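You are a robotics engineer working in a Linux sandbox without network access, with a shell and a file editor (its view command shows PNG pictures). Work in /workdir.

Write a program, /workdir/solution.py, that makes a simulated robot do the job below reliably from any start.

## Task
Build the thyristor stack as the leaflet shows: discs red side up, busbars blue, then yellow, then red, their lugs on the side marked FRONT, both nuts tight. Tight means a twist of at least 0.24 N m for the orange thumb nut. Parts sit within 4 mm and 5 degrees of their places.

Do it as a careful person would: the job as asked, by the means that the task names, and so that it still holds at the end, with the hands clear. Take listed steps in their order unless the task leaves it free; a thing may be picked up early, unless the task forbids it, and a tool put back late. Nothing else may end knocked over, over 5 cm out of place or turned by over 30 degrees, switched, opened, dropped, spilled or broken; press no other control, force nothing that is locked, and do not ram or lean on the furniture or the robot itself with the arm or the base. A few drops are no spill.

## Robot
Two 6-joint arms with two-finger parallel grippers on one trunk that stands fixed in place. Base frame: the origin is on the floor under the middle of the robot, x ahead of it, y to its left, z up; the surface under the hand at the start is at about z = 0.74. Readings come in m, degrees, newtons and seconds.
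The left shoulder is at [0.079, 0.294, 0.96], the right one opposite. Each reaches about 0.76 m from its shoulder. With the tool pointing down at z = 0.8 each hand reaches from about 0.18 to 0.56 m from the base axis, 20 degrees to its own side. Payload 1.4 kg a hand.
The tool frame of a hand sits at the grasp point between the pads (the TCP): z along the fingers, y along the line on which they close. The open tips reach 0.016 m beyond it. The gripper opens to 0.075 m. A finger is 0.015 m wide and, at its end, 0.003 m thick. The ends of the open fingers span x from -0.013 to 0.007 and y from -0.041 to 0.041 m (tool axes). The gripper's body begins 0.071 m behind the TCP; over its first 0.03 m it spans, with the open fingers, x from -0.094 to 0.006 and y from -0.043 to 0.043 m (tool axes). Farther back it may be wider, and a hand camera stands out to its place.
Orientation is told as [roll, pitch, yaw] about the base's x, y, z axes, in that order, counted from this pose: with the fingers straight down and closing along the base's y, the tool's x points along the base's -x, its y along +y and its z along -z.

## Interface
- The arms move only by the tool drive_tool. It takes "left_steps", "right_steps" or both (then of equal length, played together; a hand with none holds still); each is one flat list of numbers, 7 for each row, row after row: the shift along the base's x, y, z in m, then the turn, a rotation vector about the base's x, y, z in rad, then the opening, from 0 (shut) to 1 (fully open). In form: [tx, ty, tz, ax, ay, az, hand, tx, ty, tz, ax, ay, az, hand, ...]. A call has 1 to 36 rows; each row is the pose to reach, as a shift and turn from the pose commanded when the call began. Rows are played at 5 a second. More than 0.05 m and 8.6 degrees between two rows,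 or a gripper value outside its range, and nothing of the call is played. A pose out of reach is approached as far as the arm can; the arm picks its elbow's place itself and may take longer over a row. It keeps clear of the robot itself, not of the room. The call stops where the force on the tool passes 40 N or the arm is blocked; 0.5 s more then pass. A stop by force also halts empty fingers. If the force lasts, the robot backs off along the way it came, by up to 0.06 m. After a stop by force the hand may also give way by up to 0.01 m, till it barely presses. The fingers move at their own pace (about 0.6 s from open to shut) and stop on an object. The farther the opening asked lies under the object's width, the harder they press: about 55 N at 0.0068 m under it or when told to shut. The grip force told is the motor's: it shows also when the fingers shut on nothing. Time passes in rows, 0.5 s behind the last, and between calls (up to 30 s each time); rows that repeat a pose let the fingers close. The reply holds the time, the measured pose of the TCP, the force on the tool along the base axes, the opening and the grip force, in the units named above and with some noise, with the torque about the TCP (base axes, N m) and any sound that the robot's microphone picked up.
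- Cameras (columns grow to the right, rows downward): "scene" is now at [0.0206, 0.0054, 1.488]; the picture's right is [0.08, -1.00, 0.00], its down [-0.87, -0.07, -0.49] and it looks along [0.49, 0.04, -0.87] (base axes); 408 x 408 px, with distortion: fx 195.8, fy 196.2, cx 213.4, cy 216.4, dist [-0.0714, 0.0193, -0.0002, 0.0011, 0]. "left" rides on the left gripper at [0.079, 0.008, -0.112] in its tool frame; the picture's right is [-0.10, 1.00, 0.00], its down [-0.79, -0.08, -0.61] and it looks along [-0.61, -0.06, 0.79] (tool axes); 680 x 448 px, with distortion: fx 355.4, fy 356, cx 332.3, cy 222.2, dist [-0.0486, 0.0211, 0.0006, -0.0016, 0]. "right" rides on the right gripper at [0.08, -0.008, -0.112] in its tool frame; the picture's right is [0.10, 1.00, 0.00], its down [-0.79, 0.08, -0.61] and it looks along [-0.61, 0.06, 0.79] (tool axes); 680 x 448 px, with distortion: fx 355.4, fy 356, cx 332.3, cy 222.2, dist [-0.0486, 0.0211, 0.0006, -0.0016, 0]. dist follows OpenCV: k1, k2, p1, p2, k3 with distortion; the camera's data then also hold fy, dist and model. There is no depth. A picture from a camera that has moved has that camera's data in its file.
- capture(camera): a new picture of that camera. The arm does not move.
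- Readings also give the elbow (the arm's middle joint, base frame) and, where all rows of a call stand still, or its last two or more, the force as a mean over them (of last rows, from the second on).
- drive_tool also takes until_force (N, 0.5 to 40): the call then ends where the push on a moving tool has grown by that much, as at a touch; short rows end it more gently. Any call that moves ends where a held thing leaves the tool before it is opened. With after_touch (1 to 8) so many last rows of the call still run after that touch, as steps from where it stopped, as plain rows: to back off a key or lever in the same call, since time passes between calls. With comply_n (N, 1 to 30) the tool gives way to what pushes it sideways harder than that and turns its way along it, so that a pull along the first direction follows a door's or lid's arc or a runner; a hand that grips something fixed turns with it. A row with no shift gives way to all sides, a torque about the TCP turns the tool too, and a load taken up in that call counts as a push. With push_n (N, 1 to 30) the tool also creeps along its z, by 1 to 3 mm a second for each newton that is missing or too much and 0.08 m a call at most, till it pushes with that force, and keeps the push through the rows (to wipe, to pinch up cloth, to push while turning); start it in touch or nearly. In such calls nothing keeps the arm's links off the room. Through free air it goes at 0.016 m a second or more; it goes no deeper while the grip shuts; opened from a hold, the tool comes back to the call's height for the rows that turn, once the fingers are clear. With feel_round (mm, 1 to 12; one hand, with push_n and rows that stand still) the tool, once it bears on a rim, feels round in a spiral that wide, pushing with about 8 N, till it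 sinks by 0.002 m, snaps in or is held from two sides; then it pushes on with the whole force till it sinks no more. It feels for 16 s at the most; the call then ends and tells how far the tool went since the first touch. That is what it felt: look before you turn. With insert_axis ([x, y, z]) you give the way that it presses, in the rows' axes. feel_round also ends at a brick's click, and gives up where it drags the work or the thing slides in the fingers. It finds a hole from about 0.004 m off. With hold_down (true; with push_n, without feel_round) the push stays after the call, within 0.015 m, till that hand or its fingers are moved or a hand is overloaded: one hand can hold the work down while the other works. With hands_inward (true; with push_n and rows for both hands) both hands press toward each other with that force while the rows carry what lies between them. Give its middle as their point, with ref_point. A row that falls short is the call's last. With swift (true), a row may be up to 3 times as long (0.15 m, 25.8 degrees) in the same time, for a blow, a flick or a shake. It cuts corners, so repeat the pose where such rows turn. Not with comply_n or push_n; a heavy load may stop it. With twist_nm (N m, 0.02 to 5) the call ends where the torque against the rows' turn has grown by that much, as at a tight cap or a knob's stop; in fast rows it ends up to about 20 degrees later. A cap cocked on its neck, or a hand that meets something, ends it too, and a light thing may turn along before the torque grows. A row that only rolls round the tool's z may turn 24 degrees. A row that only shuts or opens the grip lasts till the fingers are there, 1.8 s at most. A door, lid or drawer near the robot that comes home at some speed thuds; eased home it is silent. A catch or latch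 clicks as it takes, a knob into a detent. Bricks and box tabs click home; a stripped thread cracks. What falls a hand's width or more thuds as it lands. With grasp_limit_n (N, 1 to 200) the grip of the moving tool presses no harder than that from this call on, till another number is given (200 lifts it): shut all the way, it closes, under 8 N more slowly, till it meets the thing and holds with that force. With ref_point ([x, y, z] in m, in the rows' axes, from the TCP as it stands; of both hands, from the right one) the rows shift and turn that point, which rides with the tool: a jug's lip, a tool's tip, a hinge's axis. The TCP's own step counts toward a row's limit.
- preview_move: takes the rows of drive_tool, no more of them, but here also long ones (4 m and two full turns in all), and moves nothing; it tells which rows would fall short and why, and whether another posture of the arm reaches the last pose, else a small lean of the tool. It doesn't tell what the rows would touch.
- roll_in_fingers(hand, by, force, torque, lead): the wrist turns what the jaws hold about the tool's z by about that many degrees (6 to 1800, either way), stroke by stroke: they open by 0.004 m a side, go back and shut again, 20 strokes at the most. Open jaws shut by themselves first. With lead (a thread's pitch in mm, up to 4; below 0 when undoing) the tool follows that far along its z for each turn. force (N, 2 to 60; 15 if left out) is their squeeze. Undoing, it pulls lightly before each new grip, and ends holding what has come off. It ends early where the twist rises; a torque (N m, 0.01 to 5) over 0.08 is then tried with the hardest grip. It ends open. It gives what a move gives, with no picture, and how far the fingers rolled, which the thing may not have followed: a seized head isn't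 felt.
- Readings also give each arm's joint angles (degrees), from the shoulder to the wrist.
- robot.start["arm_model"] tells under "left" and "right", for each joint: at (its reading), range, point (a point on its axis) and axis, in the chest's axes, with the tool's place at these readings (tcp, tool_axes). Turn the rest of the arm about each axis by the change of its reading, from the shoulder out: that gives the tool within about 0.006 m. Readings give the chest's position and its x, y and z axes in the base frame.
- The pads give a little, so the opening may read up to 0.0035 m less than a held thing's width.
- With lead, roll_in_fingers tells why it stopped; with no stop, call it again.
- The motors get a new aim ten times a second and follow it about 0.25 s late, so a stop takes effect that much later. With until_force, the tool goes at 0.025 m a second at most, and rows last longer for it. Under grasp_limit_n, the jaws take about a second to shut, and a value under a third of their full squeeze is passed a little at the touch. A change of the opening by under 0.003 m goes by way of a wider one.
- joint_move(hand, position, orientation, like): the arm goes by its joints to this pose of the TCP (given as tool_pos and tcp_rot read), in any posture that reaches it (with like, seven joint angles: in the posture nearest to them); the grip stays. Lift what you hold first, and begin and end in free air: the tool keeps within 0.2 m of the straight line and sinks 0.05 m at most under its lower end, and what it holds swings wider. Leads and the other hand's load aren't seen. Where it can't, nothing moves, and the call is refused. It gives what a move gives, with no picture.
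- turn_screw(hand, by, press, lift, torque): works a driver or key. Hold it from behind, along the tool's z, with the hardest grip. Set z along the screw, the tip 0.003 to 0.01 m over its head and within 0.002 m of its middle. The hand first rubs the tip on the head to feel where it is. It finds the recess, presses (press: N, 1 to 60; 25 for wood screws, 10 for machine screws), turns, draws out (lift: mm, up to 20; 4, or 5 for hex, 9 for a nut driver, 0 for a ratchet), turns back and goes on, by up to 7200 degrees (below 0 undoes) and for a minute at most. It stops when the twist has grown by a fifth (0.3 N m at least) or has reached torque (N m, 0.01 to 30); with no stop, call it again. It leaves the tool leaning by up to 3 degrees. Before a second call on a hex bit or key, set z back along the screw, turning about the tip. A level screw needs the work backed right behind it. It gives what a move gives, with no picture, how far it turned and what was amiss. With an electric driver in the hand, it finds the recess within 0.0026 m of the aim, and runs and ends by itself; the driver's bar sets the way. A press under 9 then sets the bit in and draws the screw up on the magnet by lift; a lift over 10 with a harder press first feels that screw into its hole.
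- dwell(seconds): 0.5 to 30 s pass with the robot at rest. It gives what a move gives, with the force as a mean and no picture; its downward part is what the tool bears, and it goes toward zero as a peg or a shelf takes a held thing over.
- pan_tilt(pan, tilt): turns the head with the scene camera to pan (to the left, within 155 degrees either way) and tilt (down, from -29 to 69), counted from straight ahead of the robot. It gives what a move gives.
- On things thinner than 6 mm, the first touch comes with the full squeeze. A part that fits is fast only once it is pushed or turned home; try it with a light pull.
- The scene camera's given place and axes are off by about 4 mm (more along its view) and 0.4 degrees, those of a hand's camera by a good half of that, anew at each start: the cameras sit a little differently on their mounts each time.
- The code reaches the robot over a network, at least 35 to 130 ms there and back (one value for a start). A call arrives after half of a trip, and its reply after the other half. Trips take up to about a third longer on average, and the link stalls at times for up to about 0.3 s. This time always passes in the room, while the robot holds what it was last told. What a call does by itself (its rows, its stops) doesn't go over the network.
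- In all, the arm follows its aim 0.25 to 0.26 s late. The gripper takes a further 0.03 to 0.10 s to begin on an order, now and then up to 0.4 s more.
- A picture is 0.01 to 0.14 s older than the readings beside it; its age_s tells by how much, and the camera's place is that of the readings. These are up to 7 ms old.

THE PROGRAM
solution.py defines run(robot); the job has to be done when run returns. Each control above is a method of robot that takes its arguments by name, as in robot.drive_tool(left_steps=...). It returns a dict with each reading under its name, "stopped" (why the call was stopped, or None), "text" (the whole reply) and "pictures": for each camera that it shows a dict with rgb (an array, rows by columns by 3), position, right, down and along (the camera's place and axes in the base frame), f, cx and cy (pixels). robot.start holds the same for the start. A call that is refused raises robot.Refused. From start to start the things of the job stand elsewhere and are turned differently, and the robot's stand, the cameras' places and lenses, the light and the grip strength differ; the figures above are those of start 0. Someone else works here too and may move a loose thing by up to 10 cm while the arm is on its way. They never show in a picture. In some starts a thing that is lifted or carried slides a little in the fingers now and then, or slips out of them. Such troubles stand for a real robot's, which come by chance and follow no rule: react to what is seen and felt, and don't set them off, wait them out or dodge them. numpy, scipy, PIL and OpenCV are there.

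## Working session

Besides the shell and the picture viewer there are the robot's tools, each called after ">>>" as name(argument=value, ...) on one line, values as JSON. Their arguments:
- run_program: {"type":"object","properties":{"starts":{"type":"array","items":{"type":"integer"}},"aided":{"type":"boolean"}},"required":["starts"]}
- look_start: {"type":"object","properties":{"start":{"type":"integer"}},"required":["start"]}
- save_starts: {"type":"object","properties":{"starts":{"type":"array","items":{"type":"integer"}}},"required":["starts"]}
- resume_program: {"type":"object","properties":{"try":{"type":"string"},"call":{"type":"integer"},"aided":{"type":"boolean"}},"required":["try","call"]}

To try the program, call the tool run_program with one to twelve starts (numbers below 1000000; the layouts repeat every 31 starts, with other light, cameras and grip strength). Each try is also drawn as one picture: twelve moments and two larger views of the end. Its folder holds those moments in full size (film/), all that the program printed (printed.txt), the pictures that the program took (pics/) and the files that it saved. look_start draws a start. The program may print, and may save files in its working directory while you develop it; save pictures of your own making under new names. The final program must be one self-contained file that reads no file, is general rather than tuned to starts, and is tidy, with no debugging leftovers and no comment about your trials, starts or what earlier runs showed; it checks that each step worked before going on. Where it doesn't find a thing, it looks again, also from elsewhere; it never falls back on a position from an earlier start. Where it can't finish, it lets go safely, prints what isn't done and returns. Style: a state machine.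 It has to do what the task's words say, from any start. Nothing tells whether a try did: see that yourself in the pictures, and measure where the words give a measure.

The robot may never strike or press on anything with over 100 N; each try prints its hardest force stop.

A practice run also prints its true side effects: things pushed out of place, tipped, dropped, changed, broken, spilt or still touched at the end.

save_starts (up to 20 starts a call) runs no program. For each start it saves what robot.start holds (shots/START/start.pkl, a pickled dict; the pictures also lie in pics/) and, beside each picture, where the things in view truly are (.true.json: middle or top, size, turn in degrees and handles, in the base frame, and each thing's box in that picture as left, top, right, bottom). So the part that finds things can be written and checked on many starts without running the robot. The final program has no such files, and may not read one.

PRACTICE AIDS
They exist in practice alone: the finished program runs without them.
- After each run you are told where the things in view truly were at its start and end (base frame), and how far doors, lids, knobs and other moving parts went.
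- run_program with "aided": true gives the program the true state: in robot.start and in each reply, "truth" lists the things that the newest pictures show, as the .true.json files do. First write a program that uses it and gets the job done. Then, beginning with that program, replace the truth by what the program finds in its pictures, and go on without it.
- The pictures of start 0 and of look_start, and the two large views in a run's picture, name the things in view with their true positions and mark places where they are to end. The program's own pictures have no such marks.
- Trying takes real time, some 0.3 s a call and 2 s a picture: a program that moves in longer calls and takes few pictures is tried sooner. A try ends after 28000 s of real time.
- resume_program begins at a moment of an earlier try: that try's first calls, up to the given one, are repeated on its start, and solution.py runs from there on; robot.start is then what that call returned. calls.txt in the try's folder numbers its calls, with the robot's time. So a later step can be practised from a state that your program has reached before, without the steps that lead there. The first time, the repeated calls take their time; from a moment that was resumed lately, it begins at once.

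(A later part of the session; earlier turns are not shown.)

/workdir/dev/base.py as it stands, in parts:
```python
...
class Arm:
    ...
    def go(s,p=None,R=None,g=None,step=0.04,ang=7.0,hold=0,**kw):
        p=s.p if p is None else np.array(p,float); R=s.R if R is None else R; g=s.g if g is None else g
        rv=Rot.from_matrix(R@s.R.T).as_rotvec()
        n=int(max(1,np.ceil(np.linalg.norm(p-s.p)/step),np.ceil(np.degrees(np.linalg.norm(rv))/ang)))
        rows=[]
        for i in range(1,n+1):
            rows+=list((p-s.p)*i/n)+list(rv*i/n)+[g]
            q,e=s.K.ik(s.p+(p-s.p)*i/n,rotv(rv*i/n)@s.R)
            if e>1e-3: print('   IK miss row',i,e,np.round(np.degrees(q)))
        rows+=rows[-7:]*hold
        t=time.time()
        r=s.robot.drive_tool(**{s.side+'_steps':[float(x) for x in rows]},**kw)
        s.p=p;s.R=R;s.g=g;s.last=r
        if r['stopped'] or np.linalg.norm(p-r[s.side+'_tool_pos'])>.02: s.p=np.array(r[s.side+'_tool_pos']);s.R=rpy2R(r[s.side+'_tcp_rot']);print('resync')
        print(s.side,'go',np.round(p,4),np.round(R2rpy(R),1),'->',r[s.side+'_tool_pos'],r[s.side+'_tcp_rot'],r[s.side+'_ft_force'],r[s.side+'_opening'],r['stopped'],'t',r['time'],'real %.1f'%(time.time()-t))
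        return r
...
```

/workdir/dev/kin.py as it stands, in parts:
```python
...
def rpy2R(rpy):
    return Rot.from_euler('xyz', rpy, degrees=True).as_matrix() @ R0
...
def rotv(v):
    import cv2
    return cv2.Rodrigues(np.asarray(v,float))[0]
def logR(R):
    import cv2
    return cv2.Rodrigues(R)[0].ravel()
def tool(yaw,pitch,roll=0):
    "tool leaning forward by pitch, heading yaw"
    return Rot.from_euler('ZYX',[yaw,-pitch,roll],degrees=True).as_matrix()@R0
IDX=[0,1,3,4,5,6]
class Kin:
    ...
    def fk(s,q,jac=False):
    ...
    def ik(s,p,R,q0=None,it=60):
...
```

```bash
cd /workdir; cat > dev/e1.py <<'EOF'
def run(robot):
    L=Arm(robot,'left'); Rr=Arm(robot,'right')
    F=np.array([.544,-.021,.74]);X=np.array([-1,-1,0])/2**.5;Y=np.array([1,-1,0])/2**.5
    W=lambda x,y,z:F+x*X+y*Y+[0,0,z]
    Rr.go([0.25,-0.40,1.0],tool(0,10))
    L.go(W(-.095,-.12,.2),tool(-45,40),0)
    L.go(W(-.1,.03,.12),tool(-45,65))
    for z in np.arange(.08,.019,-.006):
        r=L.go(W(-.1,.03,z),hold=2)
        if r['stopped'] or r['left_ft_force'][2]>15: break
    robot.capture(camera='left');robot.capture(camera='scene')
    L.go(W(-.1,.0,.12))
    L.go(W(-.05,-.14,.15),tool(-45,40))
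    L.go(W(0,-.075,.08),tool(-45,35))
    L.go(W(0,-.062,.022))
    for y in np.arange(-.055,.03,.01):
        r=L.go(W(0,y,.022),hold=1)
    robot.capture(camera='left')
    L.go(W(0,-.08,.1))
    L.go(W(0,-.16,.2))
    robot.capture(camera='left')
EOF
cat dev/kin.py dev/base.py dev/e1.py > solution.py; python - <<'EOF'
import json,numpy as np
X=np.array([-1,-1])/2**.5;Y=np.array([1,-1])/2**.5
for s in range(31):
    t=json.load(open(f'/workdir/shots/{s}/pics/000_scene.true.json'))['things']
    F=[a for a in t if a['name']=='stack foot']
    if not F: print(s,'nofoot');continue
    F=np.array(F[0]['centre'][:2])
    o=[]
    for a in sorted(t,key=lambda a:a['name']):
        c=np.array(a['centre'][:2]);d=c-F
        if a['name'] in('cooling block','clamp bar'): o.append('%s(%4d,%4d,%3d L%3d)'%(a['name'][1],d@X*1e3,d@Y*1e3,(a['yaw']+135+90)%180-90,np.linalg.norm(c-[.06,.3])*1e3))
        if 'nut' in a['name']: o.append('n(%4d,%4d R%3d)'%(d@X*1e3,d@Y*1e3,np.linalg.norm(c-[.06,-.3])*1e3))
    print(s,F,*o)
EOF
```

```text
0 [ 0.544 -0.021] l(-170, 106,-14 L733) o(-189,-193,-23 L483) o(-154, -81, -7 L557) o(-197,  12, -2 L659) n( -63, 124 R660) n(  57, 115 R547)
1 [ 0.544 -0.021] l(-149, 120,-10 L738) o(-154,-174,-13 L478) o(-195, -81, -4 L578) o(-172,  -1,  0 L636) n( -48, 101 R637) n(  22,  84 R565)
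2 [ 0.544 -0.021] l(-193,  78,-10 L717) o(-207,-190,-33 L497) o(-125, -82,  2 L542) o(-176,  -2,  6 L637) n( -12, 124 R614) n(  48,  90 R544)
3 [ 0.544 -0.021] l(-164,  90,-15 L716) o(-183,-193, -3 L480) o(-211, -92, -7 L577) o(-210,  -2, 12 L653) n( -48, 148 R656) n( -12,  79 R595)
4 [ 0.544 -0.021] l(-137,  89, 13 L705) o(-178,-181,  1 L486) o(-195, -81,  9 L578) o(-165,  12, -2 L646) n( -38, 125 R638) n(  53, 108 R548)
5 [ 0.544 -0.021] l(-191,  95, 17 L732) o(-178,-184, 24 L484) o(-171, -89,  0 L558) o(-185, -12,  6 L633) n( -41,  91 R627) n(  68,  98 R530)
6 [ 0.474 -0.163] l(-194,  94,  8 L731) o(-176,-175, -2 L466) o(-133, -85,  2 L543) o(-151,   1,  0 L632) n( -74, 109 R555) n(  31,  81 R452)
7 [ 0.509 -0.127] l(-170,  99,  3 L742) o(-198,-183,  3 L486) o(-141, -87, 10 L554) o(-194,   6, -3 L660) n( -73,  96 R590) n(  51,  84 R478)
8 [ 0.544 -0.092] l(-183,  96,-10 L758) o(-205,-200,  6 L499) o(-161, -86, -5 L578) o(-161,   9, -7 L668) n(  -7, 125 R591) n(  85, 103 R502)
9 [ 0.509 -0.056] l(-162, 120, 11 L726) o(-149,-180,  3 L444) o(-144, -93, -3 L520) o(-169,   5,  5 L621) n( -50, 135 R608) n(  10, 125 R550)
10 [ 0.509 -0.057] l(-173, 106,-10 L717) o(-190,-178,  6 L466) o(-162, -89,  2 L532) o(-149,   2, -6 L610) n( -77, 108 R621) n(  75,  98 R480)
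11 [ 0.544 -0.021] l(-185,  74,  6 L710) o(-193,-168,  6 L505) o(-171, -89,  0 L558) o(-182,  -8,-11 L634) n( -27, 140 R634) n(  45, 126 R563)
12 nofoot
13 [ 0.544 -0.021] l(-147, 132,  1 L749) o(-171,-188, -4 L476) o(-102,-101, 16 L516) o(-173,  -2, 11 L636) n(-126,  81 R703) n(  13, 126 R592)
14 [ 0.509 -0.056] l(-171,  75,  0 L687) o(-149,-198, -4 L428) o(-122, -81, -1 L522) o(-180,   7,-10 L627) n( -32, 110 R581) n(  65,  79 R480)
15 [ 0.544 -0.021] l(-161,  66,  7 L693) o(-194,-177, 12 L499) o(-169, -24, 19 L615) o(-146, 135,  3 L751) n(  -9,  94 R599) n(  55, 120 R551)
16 [ 0.544 -0.021] l(-174, 106, 15 L735) o(-196,-192,  1 L489) o(-159, -83, -7 L558) o(-162,   8,  7 L641) n( -55, 115 R649) n(  41,  98 R554)
17 [ 0.544 -0.021] l(-171,  93, 19 L721) o(-161,-173, 13 L482) o(-105, -85,  0 L531) o(-156,   7, -6 L637) n( -45, 104 R635) n(  31,  98 R563)
18 [ 0.474 -0.092] l(-190,  80, 14 L682) o(-185,-175, -6 L442) o(-151, -82,  1 L515) o(-137,   7,  2 L596) n( -71,  91 R563) n(  55, 127 R471)
19 [ 0.474 -0.092] l(-142, 130, 10 L718) o(-189,-182, 13 L438) o(-195, -97, -2 L517) o(-140,  -4, -3 L586) n(-131,  63 R608) n(  60,  86 R445)
20 [ 0.509 -0.127] l(-171, 120, -4 L763) o(-173,-178,-13 L479) o(-190, -84,-13 L573) o(-136,  10,  1 L648) n( -58, 136 R598) n(  47, 103 R493)
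21 [ 0.544 -0.021] l(-170, 101, 14 L728) o(-144,-178,  7 L469) o(-147, -91, -7 L545) o(-207,  -2,-13 L652) n( -43, 115 R639) n(  62, 108 R539)
22 [0.58  0.014] l(-172,  83,  3 L735) o(-164,-177, -8 L512) o(-154, -84, -5 L580) o(-167,   0, -4 L659) n( -61,  95 R694) n(  -1,  93 R637)
23 [ 0.544 -0.021] l(-145, 142, 13 L758) o(-154,-181,-19 L472) o(-164, -78, -4 L565) o(-166,   7,-10 L641) n( -43,  94 R629) n(  20, 116 R581)
24 [ 0.544 -0.021] l(-132, 125, 50 L738) o(-148,-200,  2 L453) o(-200, -99,  7 L565) o(-161, -10, -2 L623) n( -47,  96 R634) n(  14, 135 R595)
25 [ 0.544 -0.092] l(-150, 147, -9 L796) o(-209,-185,-29 L513) o(-190, -86,  4 L591) o(-155,   5,  2 L662) n( -52, 138 R636) n(  54,  88 R519)
26 [ 0.544 -0.021] l(-101, 165, 14 L766) o(-193,-185,  6 L491) o(-197, -84, -9 L576) o(-155,   1, -4 L631) n( -96,  79 R674) n(  29,  98 R565)
27 [ 0.474 -0.092] l(-141, 111, -2 L699) o(-178,-191, 17 L425) o(-182, -83, -7 L525) o(-166,   6,-10 L604) n( -36,  89 R531) n(  85,  94 R427)
28 [ 0.509 -0.056] l(-164, 125, 27 L732) o(-172,-164, -2 L470) o(-156, -82,  0 L535) o(-190,  14,  2 L637) n( -50,  86 R587) n(  78,  96 R477)
29 [ 0.509 -0.057] l(-166,  84, 20 L693) o(-175,-181,-14 L457) o(-161, -87,  6 L532) o(-211,  -4,  6 L629) n( -26,  76 R561) n(  38, 103 R515)
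30 [ 0.474 -0.092] l(-140,  71, -1 L660) o(-156,-186,-27 L420) o(-199, -84, -3 L530) o(-190,   8,  0 L614) n( -49,  80 R539) n(  38, 104 R473)
```

>>> run_program(starts=[0], aided=true)

```text
start 0: the program ran to its end; ended at 34 s after 32 calls; force stops 0; side effects: stack disc0 on the floor; picture: runs/009_start0/film.png
truly, at the start (base frame, m): brown insulator middle [0.5, 0.069, 0.749], turned -132.0 degrees; blue-tipped busbar middle [0.346, -0.058, 0.763], turned 152.0 degrees; cooling block middle [0.541, 0.25, 0.752], turned -158.0 degrees; disc thyristor middle [0.462, 0.17, 0.75], turned -149.0 degrees; yellow-tipped busbar middle [0.42, -0.149, 0.762], turned -125.0 degrees; cooling block middle [0.596, 0.146, 0.752], turned -142.0 degrees; disc thyristor middle [0.373, 0.094, 0.75], turned 146.0 degrees; red-tipped busbar middle [0.501, -0.207, 0.762], turned -125.0 degrees; cooling block middle [0.692, 0.11, 0.752], turned -137.0 degrees; brown insulator middle [0.427, 0.022, 0.749], turned 24.0 degrees; clamp bar middle [0.74, 0.024, 0.745], turned -149.0 degrees; orange thumb nut middle [0.677, -0.064, 0.75], turned 118.0 degrees; orange thumb nut middle [0.585, -0.144, 0.75], turned 67.0 degrees; busbar rest middle [0.434, -0.159, 0.745], turned -125.0 degrees; stack foot middle [0.544, -0.021, 0.834], turned -135.0 degrees
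truly, at the end (base frame, m): brown insulator middle [0.498, 0.069, 0.749], turned -126.0 degrees; blue-tipped busbar middle [0.346, -0.058, 0.763], turned 152.0 degrees; cooling block middle [0.541, 0.25, 0.752], turned -158.0 degrees; disc thyristor middle [0.457, 0.061, 0.01], turned -59.0 degrees; yellow-tipped busbar middle [0.42, -0.149, 0.762], turned -125.0 degrees; cooling block middle [0.64, 0.129, 0.752], turned -140.0 degrees; disc thyristor middle [0.373, 0.094, 0.75], turned 146.0 degrees; red-tipped busbar middle [0.501, -0.207, 0.762], turned -125.0 degrees; cooling block middle [0.698, 0.105, 0.752], turned -140.0 degrees; brown insulator middle [0.427, 0.022, 0.749], turned 24.0 degrees; clamp bar middle [0.74, 0.024, 0.745], turned -149.0 degrees; orange thumb nut middle [0.677, -0.064, 0.75], turned 118.0 degrees; orange thumb nut middle [0.59, -0.149, 0.75], turned 64.0 degrees; stack foot middle [0.595, -0.066, 0.834], turned -134.0 degrees; busbar rest middle [0.434, -0.159, 0.745], turned -125.0 degrees; label printer middle [0.142, -0.778, 0.795], turned -135.0 degrees
2.6, -67.2, -47.3] [-3.0, 0.8, 5.6] 0.0 None t 15.6 real 1.3
resync
left go [0.6359 0.0285 0.772 ] [  2.6 -67.2 -47.3] -> [0.6552, 0.023, 0.8122] [11.2, -72.2, -55.3] [-2.4, 1.8, 11.2] 0.0 None t 16.7 real 1.4
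resync
left go [0.6359 0.0285 0.766 ] [ 11.2 -72.2 -55.3] -> [0.6629, 0.0186, 0.8286] [41.2, -78.7, -84.2] [-7.0, 2.8, 22.2] 0.0 None t 18.1 real 2.0
resync
left go [0.6147 0.0497 0.86  ] [ 41.2 -78.7 -84.2] -> [0.5978, 0.0411, 0.809] [33.0, -75.9, -78.6] [5.4, -4.7, 5.1] 0.0 None t 19.1 real 1.0
resync
left go [0.4804 0.1134 0.89  ] [  0. -40. -45.] -> [0.4412, 0.1386, 0.8112] [-6.2, -25.9, -36.4] [-1.7, 0.8, 0.1] 0.0 None t 20.9 real 1.6
left go [0.491 0.032 0.82 ] [  0. -35. -45.] -> [0.491, 0.0322, 0.8242] [0.4, -35.6, -45.2] [2.3, -1.5, -1.0] 0.0 None t 22.1 real 1.3
left go [0.5002 0.0228 0.762 ] [  0. -35. -45.] -> [0.5001, 0.0241, 0.7654] [0.3, -35.5, -45.2] [-3.0, 2.0, 0.6] 0.0 None t 23.0 real 0.8
left go [0.5051 0.0179 0.762 ] [  0. -35. -45.] -> [0.507, 0.0182, 0.767] [0.4, -36.0, -45.3] [-0.7, 0.2, 0.6] 0.0 None t 24.0 real 1.0
left go [0.5122 0.0108 0.762 ] [  0. -35. -45.] -> [0.5137, 0.0111, 0.7668] [0.4, -36.0, -45.3] [-1.0, 1.2, -0.1] 0.0 None t 24.9 real 1.4
left go [0.5193 0.0037 0.762 ] [  0. -35. -45.] -> [0.5164, 0.0094, 0.7673] [0.0, -34.5, -44.8] [-3.2, 3.0, 2.4] 0.0 None t 25.9 real 0.9
left go [ 0.5263 -0.0033  0.762 ] [  0. -35. -45.] -> [0.517, 0.0085, 0.7689] [-0.2, -32.4, -44.4] [-5.2, 3.6, 5.3] 0.0 None t 26.9 real 1.0
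resync
left go [ 0.5334 -0.0104  0.762 ] [  0. -35. -45.] -> [0.5182, 0.007, 0.7715] [-0.2, -30.3, -44.4] [-9.9, 8.0, 8.2] 0.0 None t 27.8 real 1.1
left go [ 0.5405 -0.0175  0.762 ] [ -0.2 -30.3 -44.4] -> [0.5519, -0.0176, 0.7682] [1.1, -32.1, -44.6] [-7.9, 7.2, 7.6] 0.0 None t 28.8 real 1.0
left go [ 0.5475 -0.0245  0.762 ] [ -0.2 -30.3 -44.4] -> [0.5586, -0.0241, 0.7694] [1.5, -31.7, -44.7] [-12.8, 11.7, 7.6] 0.0 None t 29.7 real 1.3
left go [ 0.5546 -0.0316  0.762 ] [ -0.2 -30.3 -44.4] -> [0.5664, -0.0325, 0.7701] [1.6, -32.1, -44.7] [-9.8, 7.7, 7.2] 0.0 None t 30.7 real 1.5
left go [ 0.5617 -0.0387  0.762 ] [ -0.2 -30.3 -44.4] -> [0.5703, -0.0437, 0.771] [0.7, -32.1, -45.1] [-5.4, 4.7, 6.8] 0.0 None t 31.6 real 1.3
resync
left go [0.4874 0.0356 0.84  ] [ -0.2 -30.3 -44.4] -> [0.5059, 0.0162, 0.8346] [0.7, -35.8, -45.2] [3.8, -1.8, -0.1] 0.0 None t 33.1 real 2.1
left go [0.4309 0.0921 0.94  ] [  0.7 -35.8 -45.2] -> [0.4305, 0.0931, 0.9385] [0.7, -35.7, -45.2] [2.5, -2.2, 0.8] 0.0 None t 34.4 real 1.1
```

```bash
cd /workdir; head -20 runs/009_start0/printed.txt
```

```text
right go [ 0.25 -0.4   1.  ] [  0. -10.   0.] -> [0.2489, -0.4004, 1.0001] [-0.1, -9.9, -0.2] [0.1, 0.4, -0.1] 0.075 None t 2.2 real 1.9
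left go [0.5263 0.131  0.94  ] [  0. -40. -45.] -> [0.5245, 0.1305, 0.942] [0.1, -39.9, -44.8] [0.2, -0.7, 1.0] 0.0 None t 4.5 real 2.5
left go [0.6359 0.0285 0.86  ] [ -0. -65. -45.] -> [0.635, 0.0319, 0.86] [0.1, -64.6, -45.1] [-2.4, 1.0, 0.7] 0.0 None t 6.1 real 1.4
left go [0.6359 0.0285 0.82  ] [ -0. -65. -45.] -> [0.6384, 0.0303, 0.8242] [0.8, -65.2, -45.7] [-0.5, 0.6, 0.2] 0.0 None t 7.4 real 1.5
left go [0.6359 0.0285 0.814 ] [ -0. -65. -45.] -> [0.6377, 0.0306, 0.8167] [0.5, -64.8, -45.4] [-0.4, 0.3, 0.6] 0.0 None t 8.6 real 0.8
left go [0.6359 0.0285 0.808 ] [ -0. -65. -45.] -> [0.6385, 0.0306, 0.813] [0.8, -65.2, -45.7] [0.3, -0.8, 1.0] 0.0 None t 9.8 real 0.9
left go [0.6359 0.0285 0.802 ] [ -0. -65. -45.] -> [0.6376, 0.0304, 0.8054] [0.6, -65.0, -45.5] [-0.4, 0.2, 0.7] 0.0 None t 10.9 real 0.8
left go [0.6359 0.0285 0.796 ] [ -0. -65. -45.] -> [0.637, 0.0302, 0.7994] [0.5, -64.9, -45.5] [-0.3, 1.4, 0.3] 0.0 None t 12.1 real 0.9
left go [0.6359 0.0285 0.79  ] [ -0. -65. -45.] -> [0.6374, 0.0301, 0.7969] [0.5, -65.0, -45.5] [-1.0, 1.6, 1.9] 0.0 None t 13.2 real 1.7
left go [0.6359 0.0285 0.784 ] [ -0. -65. -45.] -> [0.6394, 0.0296, 0.7976] [0.8, -65.5, -45.6] [-3.2, 1.4, 5.2] 0.0 None t 14.4 real 1.9
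resync
left go [0.6359 0.0285 0.778 ] [ -0. -65. -45.] -> [0.6441, 0.0274, 0.8016] [2.6, -67.2, -47.3] [-3.0, 0.8, 5.6] 0.0 None t 15.6 real 1.3
resync
left go [0.6359 0.0285 0.772 ] [  2.6 -67.2 -47.3] -> [0.6552, 0.023, 0.8122] [11.2, -72.2, -55.3] [-2.4, 1.8, 11.2] 0.0 None t 16.7 real 1.4
resync
left go [0.6359 0.0285 0.766 ] [ 11.2 -72.2 -55.3] -> [0.6629, 0.0186, 0.8286] [41.2, -78.7, -84.2] [-7.0, 2.8, 22.2] 0.0 None t 18.1 real 2.0
resync
left go [0.6147 0.0497 0.86  ] [ 41.2 -78.7 -84.2] -> [0.5978, 0.0411, 0.809] [33.0, -75.9, -78.6] [5.4, -4.7, 5.1] 0.0 None t 19.1 real 1.0
resync
left go [0.4804 0.1134 0.89  ] [  0. -40. -45.] -> [0.4412, 0.1386, 0.8112] [-6.2, -25.9, -36.4] [-1.7, 0.8, 0.1] 0.0 None t 20.9 real 1.6
```

View /workdir/runs/009_start0/film.png

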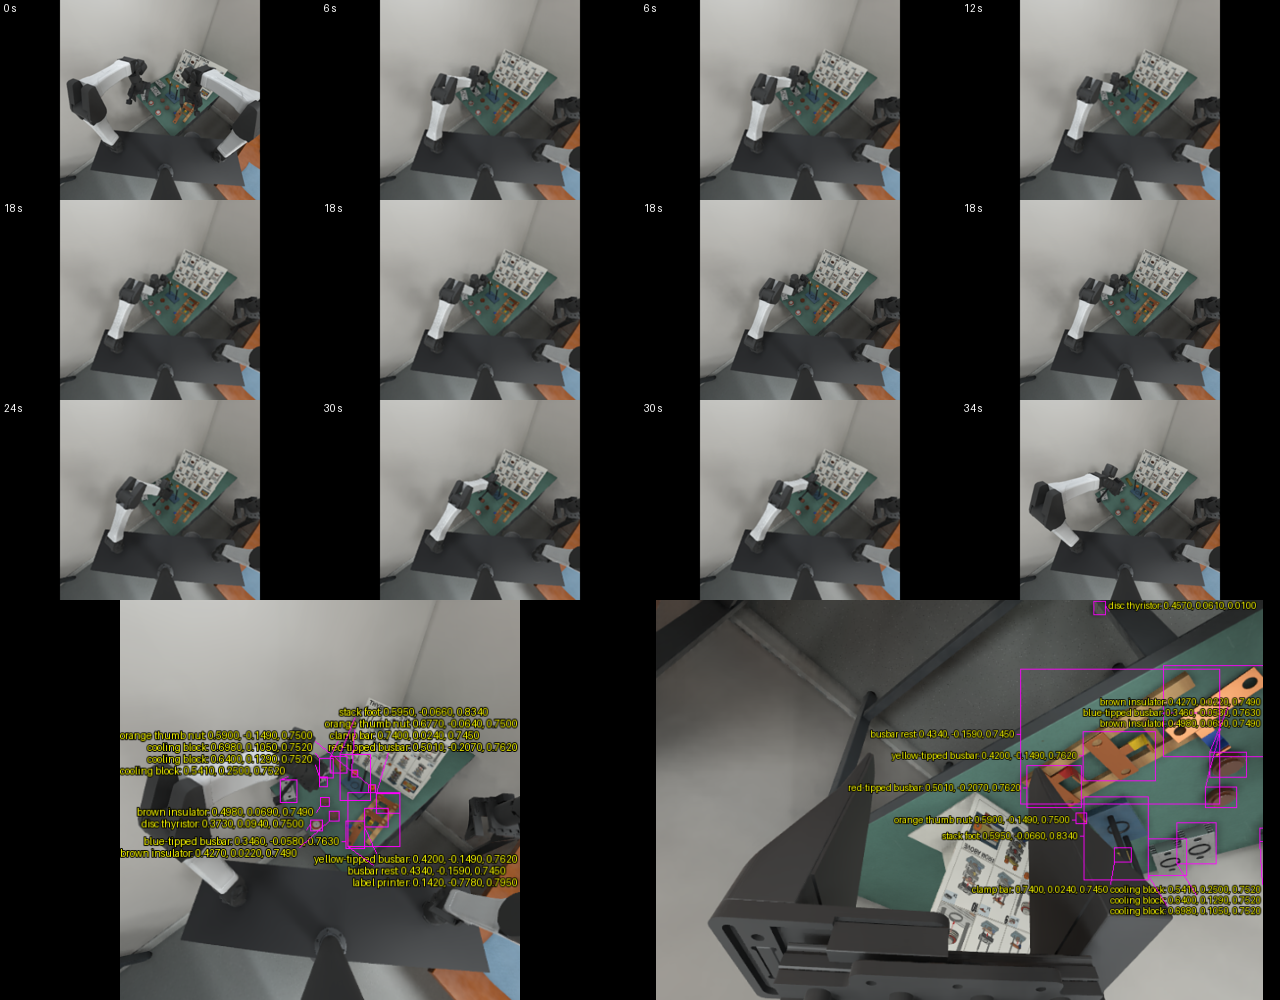

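```bash
cd /workdir; python - <<'EOF'
import pickle,sys,numpy as np
sys.path.insert(0,'dev')
from kin import *
np.set_printoptions(precision=4,suppress=True,linewidth=200)
st=pickle.load(open('shots/0/start.pkl','rb'))
print(st.keys())
for side in('left','right'):
    m=st['arm_model'][side]
    for k in m: print(k,m[k])
    K=Kin(st,side)
    q=np.radians([0,0,90,0,90,0.])
    p,R,J,P=K.fk(q,True);print(p,R,P,J[3:].T,sep='\n')
for run in('008_start0','008_start21','008_start22'):
  log=pickle.load(open(f'runs/{run}/log.pkl','rb'))
  for side in('left','right'):
    K=Kin(log[0]['start'],side);prev=None;out=[]
    for d in log[1:45]:
        if d['side']!=side:continue
        qr,_=K.ik(np.array(d[side+'_tool_pos']),rpy2R(d[side+'_tcp_rot']),np.radians(np.array(d[side+'_joint angles'])[IDX]))
        qc,_=K.ik(d['cmd'][0],d['cmd'][1],qr)
        qm=None
        if prev is not None:
            rv=logR(d['cmd'][1]@prev[1].T);qm,_=K.ik(d['cmd'][0]*.93+prev[0]*.07,rotv(rv*.93)@prev[1],qr)
            out.append(np.r_[np.degrees(qc-qr),np.degrees(qc-qm)])
        prev=d['cmd']
    out=np.array(out)
    if run=='008_start0' and side=='left': print(np.round(out,2))
    print(run,side)
    for j in range(6):
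        A=np.c_[np.sign(out[:,6+j]),np.ones(len(out))];x=np.linalg.lstsq(A,out[:,j],rcond=None)[0];print('  ',j,x,(out[:,j]-A@x).std().round(3))
EOF
```

```text
dict_keys(['stopped', 'text', 'time', 'left_tool_pos', 'left_tcp_rot', 'left_ft_force', 'left_ft_torque', 'left_opening', 'left_grip_force', 'left_joint angles', 'left_elbow', 'right_tool_pos', 'right_tcp_rot', 'right_ft_force', 'right_ft_torque', 'right_opening', 'right_grip_force', 'right_joint angles', 'right_elbow', 'chest position', 'chest axes', 'head pan, tilt', 'pictures', 'arm_model'])
at [17.97, 16.12, 0.0, 87.64, 76.42, 89.62, 17.97]
range [[-148.0, 173.0], [-88.0, 118.0], [0.0, 0.0], [2.0, 175.0], [-88.0, 88.0], [2.0, 178.0], [-118.0, 118.0]]
point [[0.06, 0.3, -0.0409], [0.079, 0.2938, 0.0], [0.079, 0.2938, 0.0], [0.1487, 0.2712, 0.2536], [0.3887, 0.1934, 0.2536], [0.426, 0.1813, 0.1795], [0.3883, 0.1933, 0.1443]]
axis [[0.0, 0.0, -1.0], [0.3086, 0.9512, 0.0], [0.0, 0.0, 0.0], [0.3086, 0.9512, 0.0], [0.3086, 0.9512, 0.0], [0.9512, -0.3086, -0.0031], [0.005, 0.0054, 1.0]]
slides [False, False, False, False, False, False, False]
tcp [0.3436, 0.1926, 0.0135]
tool_axes [[-1.0, 0.0001, 0.005], [0.0, 1.0, -0.0054], [-0.005, -0.0054, -1.0]]
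[0.5651 0.3    1.2398]
[[ 0.0001  0.0001  1.    ]
 [-0.      1.     -0.0001]
 [-1.     -0.      0.0001]]
[[0.0598 0.3    0.919 ]
 [0.0798 0.3    0.9599]
 [0.0798 0.3    1.2239]
 [0.3248 0.3    1.2839]
 [0.3988 0.3    1.3233]
 [0.4341 0.3    1.2839]]
[[ 0.      0.     -1.    ]
 [ 0.0001  1.      0.    ]
 [ 0.0001  1.      0.    ]
 [ 0.0001  1.      0.    ]
 [-0.      0.      1.    ]
 [-1.      0.0001 -0.0001]]
at [31.72, 16.8, 0.0, 86.8, 76.51, 90.27, 31.4]
range [[-148.0, 173.0], [-88.0, 118.0], [0.0, 0.0], [2.0, 175.0], [-88.0, 88.0], [2.0, 178.0], [-118.0, 118.0]]
point [[0.06, -0.3, -0.0409], [0.077, -0.2895, 0.0], [0.077, -0.2895, 0.0], [0.1419, -0.2493, 0.2527], [0.3565, -0.1167, 0.2534], [0.39, -0.0961, 0.1793], [0.3564, -0.117, 0.1441]]
axis [[0.0, 0.0, 1.0], [-0.5258, 0.8506, 0.0], [0.0, 0.0, 0.0], [-0.5258, 0.8506, 0.0], [-0.5258, 0.8506, 0.0], [-0.8506, -0.5257, 0.0021], [0.0007, -0.0051, -1.0]]
slides [False, False, False, False, False, False, False]
tcp [0.3125, -0.1179, 0.0131]
tool_axes [[-1.0, -0.0056, -0.0007], [-0.0056, 1.0, -0.0051], [0.0007, -0.0051, -1.0]]
[ 0.5651 -0.3     1.2398]
[[-0.0002 -0.      1.    ]
 [ 0.      1.      0.    ]
 [-1.      0.     -0.0002]]
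[[ 0.0598 -0.3     0.919 ]
 [ 0.0798 -0.3     0.9599]
 [ 0.0798 -0.2999  1.2239]
 [ 0.3249 -0.3     1.2839]
 [ 0.3989 -0.3001  1.3233]
 [ 0.4342 -0.3     1.2838]]
[[ 0.      0.      1.    ]
 [-0.      1.      0.    ]
 [-0.      1.      0.    ]
 [-0.      1.      0.    ]
 [-0.0002  0.0001 -1.    ]
 [ 1.      0.     -0.0002]]
[[ -0.1    0.36  -0.33   0.21  -0.2   -0.09  -0.5    2.67  -4.78   3.35  -1.31  -2.45]
 [  0.16  -0.5   -0.34   0.28   0.25   0.13   0.34  -0.35  -0.44   1.84   1.18   0.67]
 [  0.13   0.46  -0.69   0.3    0.34  -0.25   0.52   0.84  -2.44   1.9    0.49  -0.56]
 [  0.15  -0.35   0.45  -0.31  -0.22   0.22   0.22  -2.32   3.01  -1.84  -0.08   2.08]
 [ -0.22   0.26   0.16  -0.25  -0.43  -0.23  -0.58   1.52   0.55  -2.28  -0.85  -1.71]
 [  0.09   1.39  -1.4    1.25   0.26  -0.51   0.14   7.39 -15.87   9.87   0.93  -1.14]
 [ -0.16  -0.25  -0.14   0.32  -0.38  -0.01  -0.35  -0.58   2.38  -2.53  -0.59   1.24]
 [  0.09   0.6   -0.82   0.36   0.11   0.13   0.51   1.48  -3.37   2.89   1.16   0.91]
 [ -0.14  -0.45   0.16   0.07   0.35   0.16   0.     0.07   2.12  -3.13   0.4    2.19]
 [ -0.22  -0.36  -0.12  -0.06  -0.3   -0.06  -0.71  -0.14  -0.29   0.84  -2.2   -3.15]
 [ -0.25  -0.24  -0.32   0.17  -0.07  -0.41  -0.29  -0.35  -0.69   1.33   0.58  -0.16]
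 [ -0.1    0.71  -0.46   0.19   0.14  -0.22   0.46   3.55  -6.61   3.95   0.53  -0.46]
 [  0.16  -0.16   0.13  -0.15   0.32   0.07   1.6   -0.99   3.47  -3.39   3.1    4.83]
 [ -0.18   0.37  -0.47   0.36  -0.23  -0.41  -0.32   3.9   -7.74   6.83  -0.33  -5.13]
 [ -0.13  -0.67   0.61  -0.66  -0.23   0.38  -0.22  -0.68   2.25  -3.02  -0.41   1.22]
 [  0.2    0.77  -0.8    0.44   0.38  -0.13   0.51   3.97  -8.77   5.81   1.41  -0.83]
 [ -0.12  -0.5    0.52  -0.48  -0.17   0.22  -0.38  -1.59   4.19  -3.94  -0.99   1.57]
 [  0.17  -0.05   0.4   -0.52   0.13   0.2    0.1    3.67  -7.71   5.11   1.     0.47]
 [  0.23  -0.52   0.24  -0.04  -0.23   0.08   0.76  -1.29   2.96  -2.71  -0.15   0.94]
 [ -0.13   0.18   0.18   0.06  -0.21  -0.34  -0.44   0.87   0.31  -1.36  -0.42  -0.59]
 [ -0.06   1.23  -1.79   0.84   0.2   -0.42  -0.22   4.43  -9.91   6.79   0.69  -0.59]]
008_start0 left
   0 [ 0.1304 -0.0261] 0.09
   1 [0.4417 0.0456] 0.383
   2 [ 0.426  -0.1696] 0.439
   3 [0.2389 0.0788] 0.364
   4 [ 0.2403 -0.0204] 0.108
   5 [ 0.218  -0.0608] 0.124
008_start0 right
   0 [0.0921 0.0271] 0.103
   1 [ 0.3801 -0.0113] 0.271
   2 [ 0.3373 -0.2416] 0.274
   3 [0.1321 0.1349] 0.199
   4 [ 0.2057 -0.0004] 0.147
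   5 [ 0.2856 -0.0148] 0.136
008_start21 left
   0 [ 0.1499 -0.0036] 0.127
   1 [0.5019 0.1199] 0.223
   2 [ 0.4721 -0.3032] 0.381
   3 [0.2034 0.2401] 0.296
   4 [ 0.2384 -0.1064] 0.187
   5 [0.2189 0.0285] 0.14
008_start21 right
   0 [ 0.1447 -0.0136] 0.168
   1 [0.4942 0.0117] 0.218
   2 [ 0.3233 -0.0654] 0.314
   3 [0.1884 0.0449] 0.233
   4 [ 0.1936 -0.012 ] 0.182
   5 [ 0.178  -0.0191] 0.158
008_start22 left
   0 [ 0.0853 -0.0008] 0.086
   1 [0.568  0.1981] 0.379
   2 [ 0.6783 -0.6031] 0.664
   3 [0.3696 0.358 ] 0.477
   4 [ 0.1794 -0.0458] 0.129
   5 [ 0.1497 -0.0288] 0.14
008_start22 right
   0 [ 0.1167 -0.0166] 0.104
   1 [ 0.387  -0.0123] 0.256
   2 [ 0.307  -0.0854] 0.284
   3 [0.3312 0.0189] 0.238
   4 [0.2161 0.0455] 0.178
   5 [0.2762 0.0354] 0.133
```

```bash
cd /workdir; cat > dev/e2.py <<'EOF'
def run(robot):
    np.set_printoptions(precision=2,suppress=True,linewidth=200)
    L=Arm(robot,'left'); A=Arm(robot,'right')
    L.go([0.26,0.24,1.0],tool(-20,10))
    A.go([0.45,-0.1,1.0],tool(40,45),hold=3)
    q0,_=A.K.ik(A.p,A.R)
    def step(dq,rows=1):
        p,R=A.K.fk(q0+np.radians(dq))
        row=[float(x) for x in list(p-A.p)+list(logR(R@A.R.T))+[1]]
        r=robot.drive_tool(right_steps=row*rows);A.p,A.R=p,R
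        q,_=A.K.ik(np.array(r['right_tool_pos']),rpy2R(r['right_tcp_rot']),q0)
        print('%.2f'%dq[0],rows,np.degrees(q-q0),r['right_ft_force'],r['right_ft_torque'],r['time'])
        return r
    s=np.array([1,1,1,1,1,1.])
    for v in list(np.arange(0,1.3,.1))+[1.2,1.2]+list(np.arange(1.1,-.7,-.1))+[1.5,1.5,1.5,0,0,0]: r=step(s*v)
    for v in [1,0,1,0]: r=step(s*v,4)
    print(r['text'])
    print(r['right_tool_pos'],r['right_tcp_rot'])
    p=robot.capture(camera='right');print({k:v for k,v in p['pictures']['right'].items() if k!='rgb'},p['text'])
    print(robot.preview_move(right_steps=[.3,0,0,0,0,0,1]))
EOF
cat dev/kin.py dev/base.py dev/e2.py | sed "s/^        print(s.side,'go'/        0 and print(s.side,'go'/" > solution.py
```

```text
(no output)
```

>>> run_program(starts=[0])

```text
start 0: the program ran to its end; ended at 40 s after 47 calls; force stops 0; side effects: none; picture: runs/010_start0/film.png
truly, at the start (base frame, m): brown insulator middle [0.5, 0.069, 0.749], turned -132.0 degrees; blue-tipped busbar middle [0.346, -0.058, 0.763], turned 152.0 degrees; cooling block middle [0.541, 0.25, 0.752], turned -158.0 degrees; disc thyristor middle [0.462, 0.17, 0.75], turned -149.0 degrees; yellow-tipped busbar middle [0.42, -0.149, 0.762], turned -125.0 degrees; cooling block middle [0.596, 0.146, 0.752], turned -142.0 degrees; disc thyristor middle [0.373, 0.094, 0.75], turned 146.0 degrees; red-tipped busbar middle [0.501, -0.207, 0.762], turned -125.0 degrees; cooling block middle [0.692, 0.11, 0.752], turned -137.0 degrees; brown insulator middle [0.427, 0.022, 0.749], turned 24.0 degrees; clamp bar middle [0.74, 0.024, 0.745], turned -149.0 degrees; orange thumb nut middle [0.677, -0.064, 0.75], turned 118.0 degrees; orange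 thumb nut middle [0.585, -0.144, 0.75], turned 67.0 degrees; busbar rest middle [0.434, -0.159, 0.745], turned -125.0 degrees; stack foot middle [0.544, -0.021, 0.834], turned -135.0 degrees
truly, at the end (base frame, m): brown insulator middle [0.5, 0.069, 0.749], turned -132.0 degrees; blue-tipped busbar middle [0.346, -0.058, 0.763], turned 152.0 degrees; cooling block middle [0.541, 0.25, 0.752], turned -158.0 degrees; disc thyristor middle [0.462, 0.17, 0.75], turned -149.0 degrees; yellow-tipped busbar middle [0.42, -0.149, 0.762], turned -125.0 degrees; cooling block middle [0.596, 0.146, 0.752], turned -142.0 degrees; disc thyristor middle [0.373, 0.094, 0.75], turned 146.0 degrees; red-tipped busbar middle [0.501, -0.207, 0.762], turned -125.0 degrees; cooling block middle [0.692, 0.11, 0.752], turned -137.0 degrees; brown insulator middle [0.427, 0.022, 0.749], turned 24.0 degrees; clamp bar middle [0.74, 0.024, 0.745], turned -149.0 degrees; orange thumb nut middle [0.677, -0.064, 0.75], turned 118.0 degrees; orange thumb nut middle [0.585, -0.144, 0.75], turned 67.0 degrees; busbar rest middle [0.434, -0.159, 0.745], turned -125.0 degrees; stack foot middle [0.544, -0.021, 0.834], turned -135.0 degrees; leaflet middle [0.747, -0.233, 0.873], turned -128.0 degrees
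1 [-0.29 -0.4  -0.4  -0.55 -0.56 -0.49] [3.3, 1.7, 0.7] [-0.03, 0.05, 0.04] 29.6
1.50 1 [1.48 1.17 1.42 1.19 1.24 1.31] [-0.9, -1.2, 0.6] [0.01, -0.05, -0.02] 30.4
1.50 1 [1.44 1.1  1.5  1.08 1.21 1.3 ] [0.1, -0.1, 0.2] [0.01, 0.03, 0.03] 31.2
1.50 1 [1.45 1.08 1.52 1.07 1.21 1.3 ] [0.4, 0.2, 0.4] [0.03, -0.01, 0.04] 31.9
0.00 1 [ 0.09  0.26  0.36  0.32 -0.01  0.24] [-2.1, -1.0, -2.2] [-0.01, -0.01, -0.03] 32.7
0.00 1 [0.1  0.26 0.31 0.37 0.   0.25] [-0.2, 0.2, -0.7] [-0.02, 0.02, 0.01] 33.4
0.00 1 [0.15 0.24 0.33 0.33 0.13 0.29] [0.5, 0.3, -0.7] [-0.01, 0.06, 0.0] 34.2
1.00 4 [0.94 0.65 1.01 0.72 1.01 0.76] [1.2, 0.0, -0.6] [0.0, 0.0, 0.03] 35.5
0.00 4 [0.19 0.45 0.15 0.5  0.2  0.28] [0.1, -0.3, -0.8] [0.02, 0.02, 0.0] 36.9
1.00 4 [0.8  0.67 0.86 0.78 0.86 0.96] [-0.7, 0.5, -0.1] [0.02, 0.0, -0.02] 38.3
0.00 4 [0.13 0.52 0.17 0.33 0.08 0.4 ] [-0.1, -0.1, -1.1] [0.03, 0.02, -0.03] 39.6
time: 39.6
left_tool_pos: [0.2617, 0.2393, 1.0003]
left_tcp_rot: [0.1, -10.3, -19.6]
left_ft_force: [0.4, -0.3, 0.2]
left_mean force: [0.03, -0.42, 0.11]
left_ft_torque: [0.0, -0.06, 0.01]
left_opening: 0.075
left_grip_force: 0.1
left_joint angles: [17.0, -13.1, 0.0, 110.6, 72.2, 89.6, -2.6]
left_elbow: [0.022, 0.3119, 1.2171]
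right_tool_pos: [0.4481, -0.0997, 0.9943]
right_tcp_rot: [0.7, -44.0, 39.3]
right_ft_force: [-0.1, -0.1, -1.1]
right_mean force: [-0.55, 0.06, -1.3]
right_ft_torque: [0.03, 0.02, -0.03]
right_opening: 0.075
right_grip_force: 0.1
right_joint angles: [24.2, 7.4, 0.0, 101.6, 28.1, 78.9, -11.0]
right_elbow: [0.1091, -0.278, 1.2219]
right joints allow a turn about the tool's z of: [130.0, -110.0]
chest position: [-0.0002, -0.0, 0.9599]
chest axes: [[1.0, 0.0, 0.0], [0.0, 1.0, 0.0], [0.0, 0.0, 1.0]]
head pan, tilt: [4.7, 60.4]
[0.4481, -0.0997, 0.9943] [0.7, -44.0, 39.3]
{'position': array([ 0.35, -0.19,  1.02]), 'right': array([-0.69,  0.72, -0.06]), 'down': array([0.06, 0.14, 0.99]), 'along': array([ 0.72,  0.68, -0.14]), 'f': 355.4, 'cx': 332.3, 'cy': 222.2, 'fy': 356.0, 'dist': array([-0.05,  0.02,  0.  , -0.  ,  0.  ]), 'model': 'radial', 'age_s': 0.029} taken
{'stopped': None, 'text': "right hand would fall short: row 1 (row 1: the arm can't take that pose from this posture; short by 0.119 m and 0.0 degrees; no clear posture reaches the last pose from here)", 'right hand would fall short': "row 1 (row 1: the arm can't take that pose from this posture; short by 0.119 m and 0.0 degrees; no clear posture reaches the last pose from here)", 'pictures': {}}
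```

```bash
cd /workdir; cat runs/010_start0/printed.txt
```

```text
0.00 1 [ 0.05  0.26 -0.35  0.53  0.38  0.3 ] [0.8, 0.9, 0.7] [0.01, -0.02, 0.0] 5.1
0.10 1 [ 0.02  0.21 -0.    0.24  0.36  0.28] [2.5, 1.2, 1.0] [-0.04, 0.06, -0.02] 5.8
0.20 1 [0.11 0.31 0.12 0.25 0.22 0.16] [1.6, 0.3, 0.8] [-0.02, 0.03, 0.05] 6.6
0.30 1 [0.23 0.29 0.27 0.2  0.32 0.23] [0.2, 0.3, 0.6] [-0.02, -0.01, 0.04] 7.3
0.40 1 [0.27 0.26 0.31 0.41 0.29 0.22] [0.2, -0.2, 0.3] [-0.04, 0.03, -0.03] 8.1
0.50 1 [0.15 0.25 0.45 0.27 0.28 0.21] [1.7, 0.9, 1.9] [-0.01, 0.03, -0.02] 8.9
0.60 1 [0.34 0.38 0.8  0.52 0.32 0.28] [-2.1, -1.4, -1.6] [0.02, -0.06, 0.02] 9.6
0.70 1 [0.4  0.47 0.76 0.58 0.28 0.31] [0.3, 0.0, 0.9] [-0.01, 0.01, 0.04] 10.4
0.80 1 [0.59 0.46 0.85 0.59 0.87 0.58] [-1.1, -0.5, -1.8] [0.01, -0.07, -0.08] 11.2
0.90 1 [0.81 0.52 1.04 0.65 0.88 0.69] [-2.7, -0.8, -1.3] [0.01, -0.06, 0.0] 12.1
1.00 1 [0.76 0.94 0.9  1.1  0.82 0.68] [-0.8, -0.7, 0.5] [0.04, -0.03, -0.03] 12.9
1.10 1 [0.84 0.92 0.95 1.05 0.9  0.67] [0.2, -0.5, 1.2] [-0.03, 0.0, 0.03] 13.6
1.20 1 [1.06 0.89 1.28 0.96 0.91 0.94] [-0.6, -0.9, -1.2] [0.04, -0.07, 0.02] 14.5
1.20 1 [1.06 0.87 1.35 0.88 1.01 1.17] [-0.8, 0.1, -0.3] [-0.01, -0.03, 0.01] 15.3
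1.20 1 [1.06 0.87 1.35 0.88 1.01 1.17] [0.6, -0.9, -0.6] [-0.03, 0.06, 0.05] 16.0
1.10 1 [1.   0.88 1.33 0.89 0.98 1.13] [-0.8, -0.7, -0.2] [-0.01, -0.04, -0.05] 16.8
1.00 1 [0.93 0.93 1.19 0.98 0.99 1.15] [-1.4, -0.3, -1.2] [0.01, -0.01, -0.04] 17.5
0.90 1 [0.93 0.86 1.1  0.73 0.95 1.14] [1.0, 0.7, 0.2] [0.01, -0.02, 0.02] 18.3
0.80 1 [0.86 0.87 1.07 0.76 0.94 1.01] [-1.2, -0.7, -1.4] [0.0, 0.01, -0.02] 19.0
0.70 1 [0.89 0.89 0.58 1.01 1.02 1.07] [-1.0, -0.4, 0.1] [-0.01, 0.03, 0.01] 19.8
0.60 1 [0.69 0.84 0.61 0.79 0.63 0.74] [2.9, 1.9, 0.7] [-0.05, 0.01, -0.01] 20.6
0.50 1 [0.49 0.93 0.36 0.89 0.49 0.61] [-1.1, 0.4, -0.3] [-0.01, -0.02, 0.0] 21.3
0.40 1 [0.56 0.84 0.28 0.7  0.7  0.64] [0.3, 0.3, -0.4] [0.01, -0.01, 0.0] 22.1
0.30 1 [0.22 0.54 0.37 0.31 0.07 0.21] [1.6, 0.7, 0.3] [0.02, 0.03, 0.02] 22.8
0.20 1 [0.27 0.52 0.35 0.33 0.18 0.33] [-1.1, -0.3, -0.5] [-0.01, 0.03, 0.01] 23.6
0.10 1 [0.37 0.46 0.34 0.17 0.36 0.29] [-1.3, 0.1, -0.7] [0.0, -0.01, 0.0] 24.3
-0.00 1 [0.25 0.25 0.18 0.05 0.18 0.3 ] [-1.4, -0.6, -2.0] [0.01, -0.03, 0.03] 25.1
-0.10 1 [-0.09  0.29 -0.29  0.29  0.08  0.16] [0.3, -0.1, -0.1] [0.03, 0.02, 0.04] 25.9
-0.20 1 [-0.04  0.08 -0.09 -0.22  0.11 -0.19] [1.2, 0.5, 1.2] [-0.01, 0.04, -0.04] 26.6
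-0.30 1 [-0.2   0.13 -0.18 -0.13 -0.15 -0.18] [-0.7, -0.6, -0.1] [-0.01, 0.0, -0.02] 27.4
-0.40 1 [-0.22 -0.04 -0.25 -0.41 -0.14 -0.16] [0.5, 0.2, -0.7] [-0.01, 0.01, 0.01] 28.1
-0.50 1 [-0.28 -0.01 -0.33 -0.37 -0.11 -0.13] [-0.9, 0.5, -1.0] [0.02, -0.02, -0.02] 28.9
-0.60 1 [-0.29 -0.4  -0.4  -0.55 -0.56 -0.49] [3.3, 1.7, 0.7] [-0.03, 0.05, 0.04] 29.6
1.50 1 [1.48 1.17 1.42 1.19 1.24 1.31] [-0.9, -1.2, 0.6] [0.01, -0.05, -0.02] 30.4
1.50 1 [1.44 1.1  1.5  1.08 1.21 1.3 ] [0.1, -0.1, 0.2] [0.01, 0.03, 0.03] 31.2
1.50 1 [1.45 1.08 1.52 1.07 1.21 1.3 ] [0.4, 0.2, 0.4] [0.03, -0.01, 0.04] 31.9
0.00 1 [ 0.09  0.26  0.36  0.32 -0.01  0.24] [-2.1, -1.0, -2.2] [-0.01, -0.01, -0.03] 32.7
0.00 1 [0.1  0.26 0.31 0.37 0.   0.25] [-0.2, 0.2, -0.7] [-0.02, 0.02, 0.01] 33.4
0.00 1 [0.15 0.24 0.33 0.33 0.13 0.29] [0.5, 0.3, -0.7] [-0.01, 0.06, 0.0] 34.2
1.00 4 [0.94 0.65 1.01 0.72 1.01 0.76] [1.2, 0.0, -0.6] [0.0, 0.0, 0.03] 35.5
0.00 4 [0.19 0.45 0.15 0.5  0.2  0.28] [0.1, -0.3, -0.8] [0.02, 0.02, 0.0] 36.9
1.00 4 [0.8  0.67 0.86 0.78 0.86 0.96] [-0.7, 0.5, -0.1] [0.02, 0.0, -0.02] 38.3
0.00 4 [0.13 0.52 0.17 0.33 0.08 0.4 ] [-0.1, -0.1, -1.1] [0.03, 0.02, -0.03] 39.6
time: 39.6
left_tool_pos: [0.2617, 0.2393, 1.0003]
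left_tcp_rot: [0.1, -10.3, -19.6]
left_ft_force: [0.4, -0.3, 0.2]
left_mean force: [0.03, -0.42, 0.11]
left_ft_torque: [0.0, -0.06, 0.01]
left_opening: 0.075
left_grip_force: 0.1
left_joint angles: [17.0, -13.1, 0.0, 110.6, 72.2, 89.6, -2.6]
left_elbow: [0.022, 0.3119, 1.2171]
right_tool_pos: [0.4481, -0.0997, 0.9943]
right_tcp_rot: [0.7, -44.0, 39.3]
right_ft_force: [-0.1, -0.1, -1.1]
right_mean force: [-0.55, 0.06, -1.3]
right_ft_torque: [0.03, 0.02, -0.03]
right_opening: 0.075
right_grip_force: 0.1
right_joint angles: [24.2, 7.4, 0.0, 101.6, 28.1, 78.9, -11.0]
right_elbow: [0.1091, -0.278, 1.2219]
right joints allow a turn about the tool's z of: [130.0, -110.0]
chest position: [-0.0002, -0.0, 0.9599]
chest axes: [[1.0, 0.0, 0.0], [0.0, 1.0, 0.0], [0.0, 0.0, 1.0]]
head pan, tilt: [4.7, 60.4]
[0.4481, -0.0997, 0.9943] [0.7, -44.0, 39.3]
{'position': array([ 0.35, -0.19,  1.02]), 'right': array([-0.69,  0.72, -0.06]), 'down': array([0.06, 0.14, 0.99]), 'along': array([ 0.72,  0.68, -0.14]), 'f': 355.4, 'cx': 332.3, 'cy': 222.2, 'fy': 356.0, 'dist': array([-0.05,  0.02,  0.  , -0.  ,  0.  ]), 'model': 'radial', 'age_s': 0.029} taken
{'stopped': None, 'text': "right hand would fall short: row 1 (row 1: the arm can't take that pose from this posture; short by 0.119 m and 0.0 degrees; no clear posture reaches the last pose from here)", 'right hand would fall short': "row 1 (row 1: the arm can't take that pose from this posture; short by 0.119 m and 0.0 degrees; no clear posture reaches the last pose from here)", 'pictures': {}}
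```

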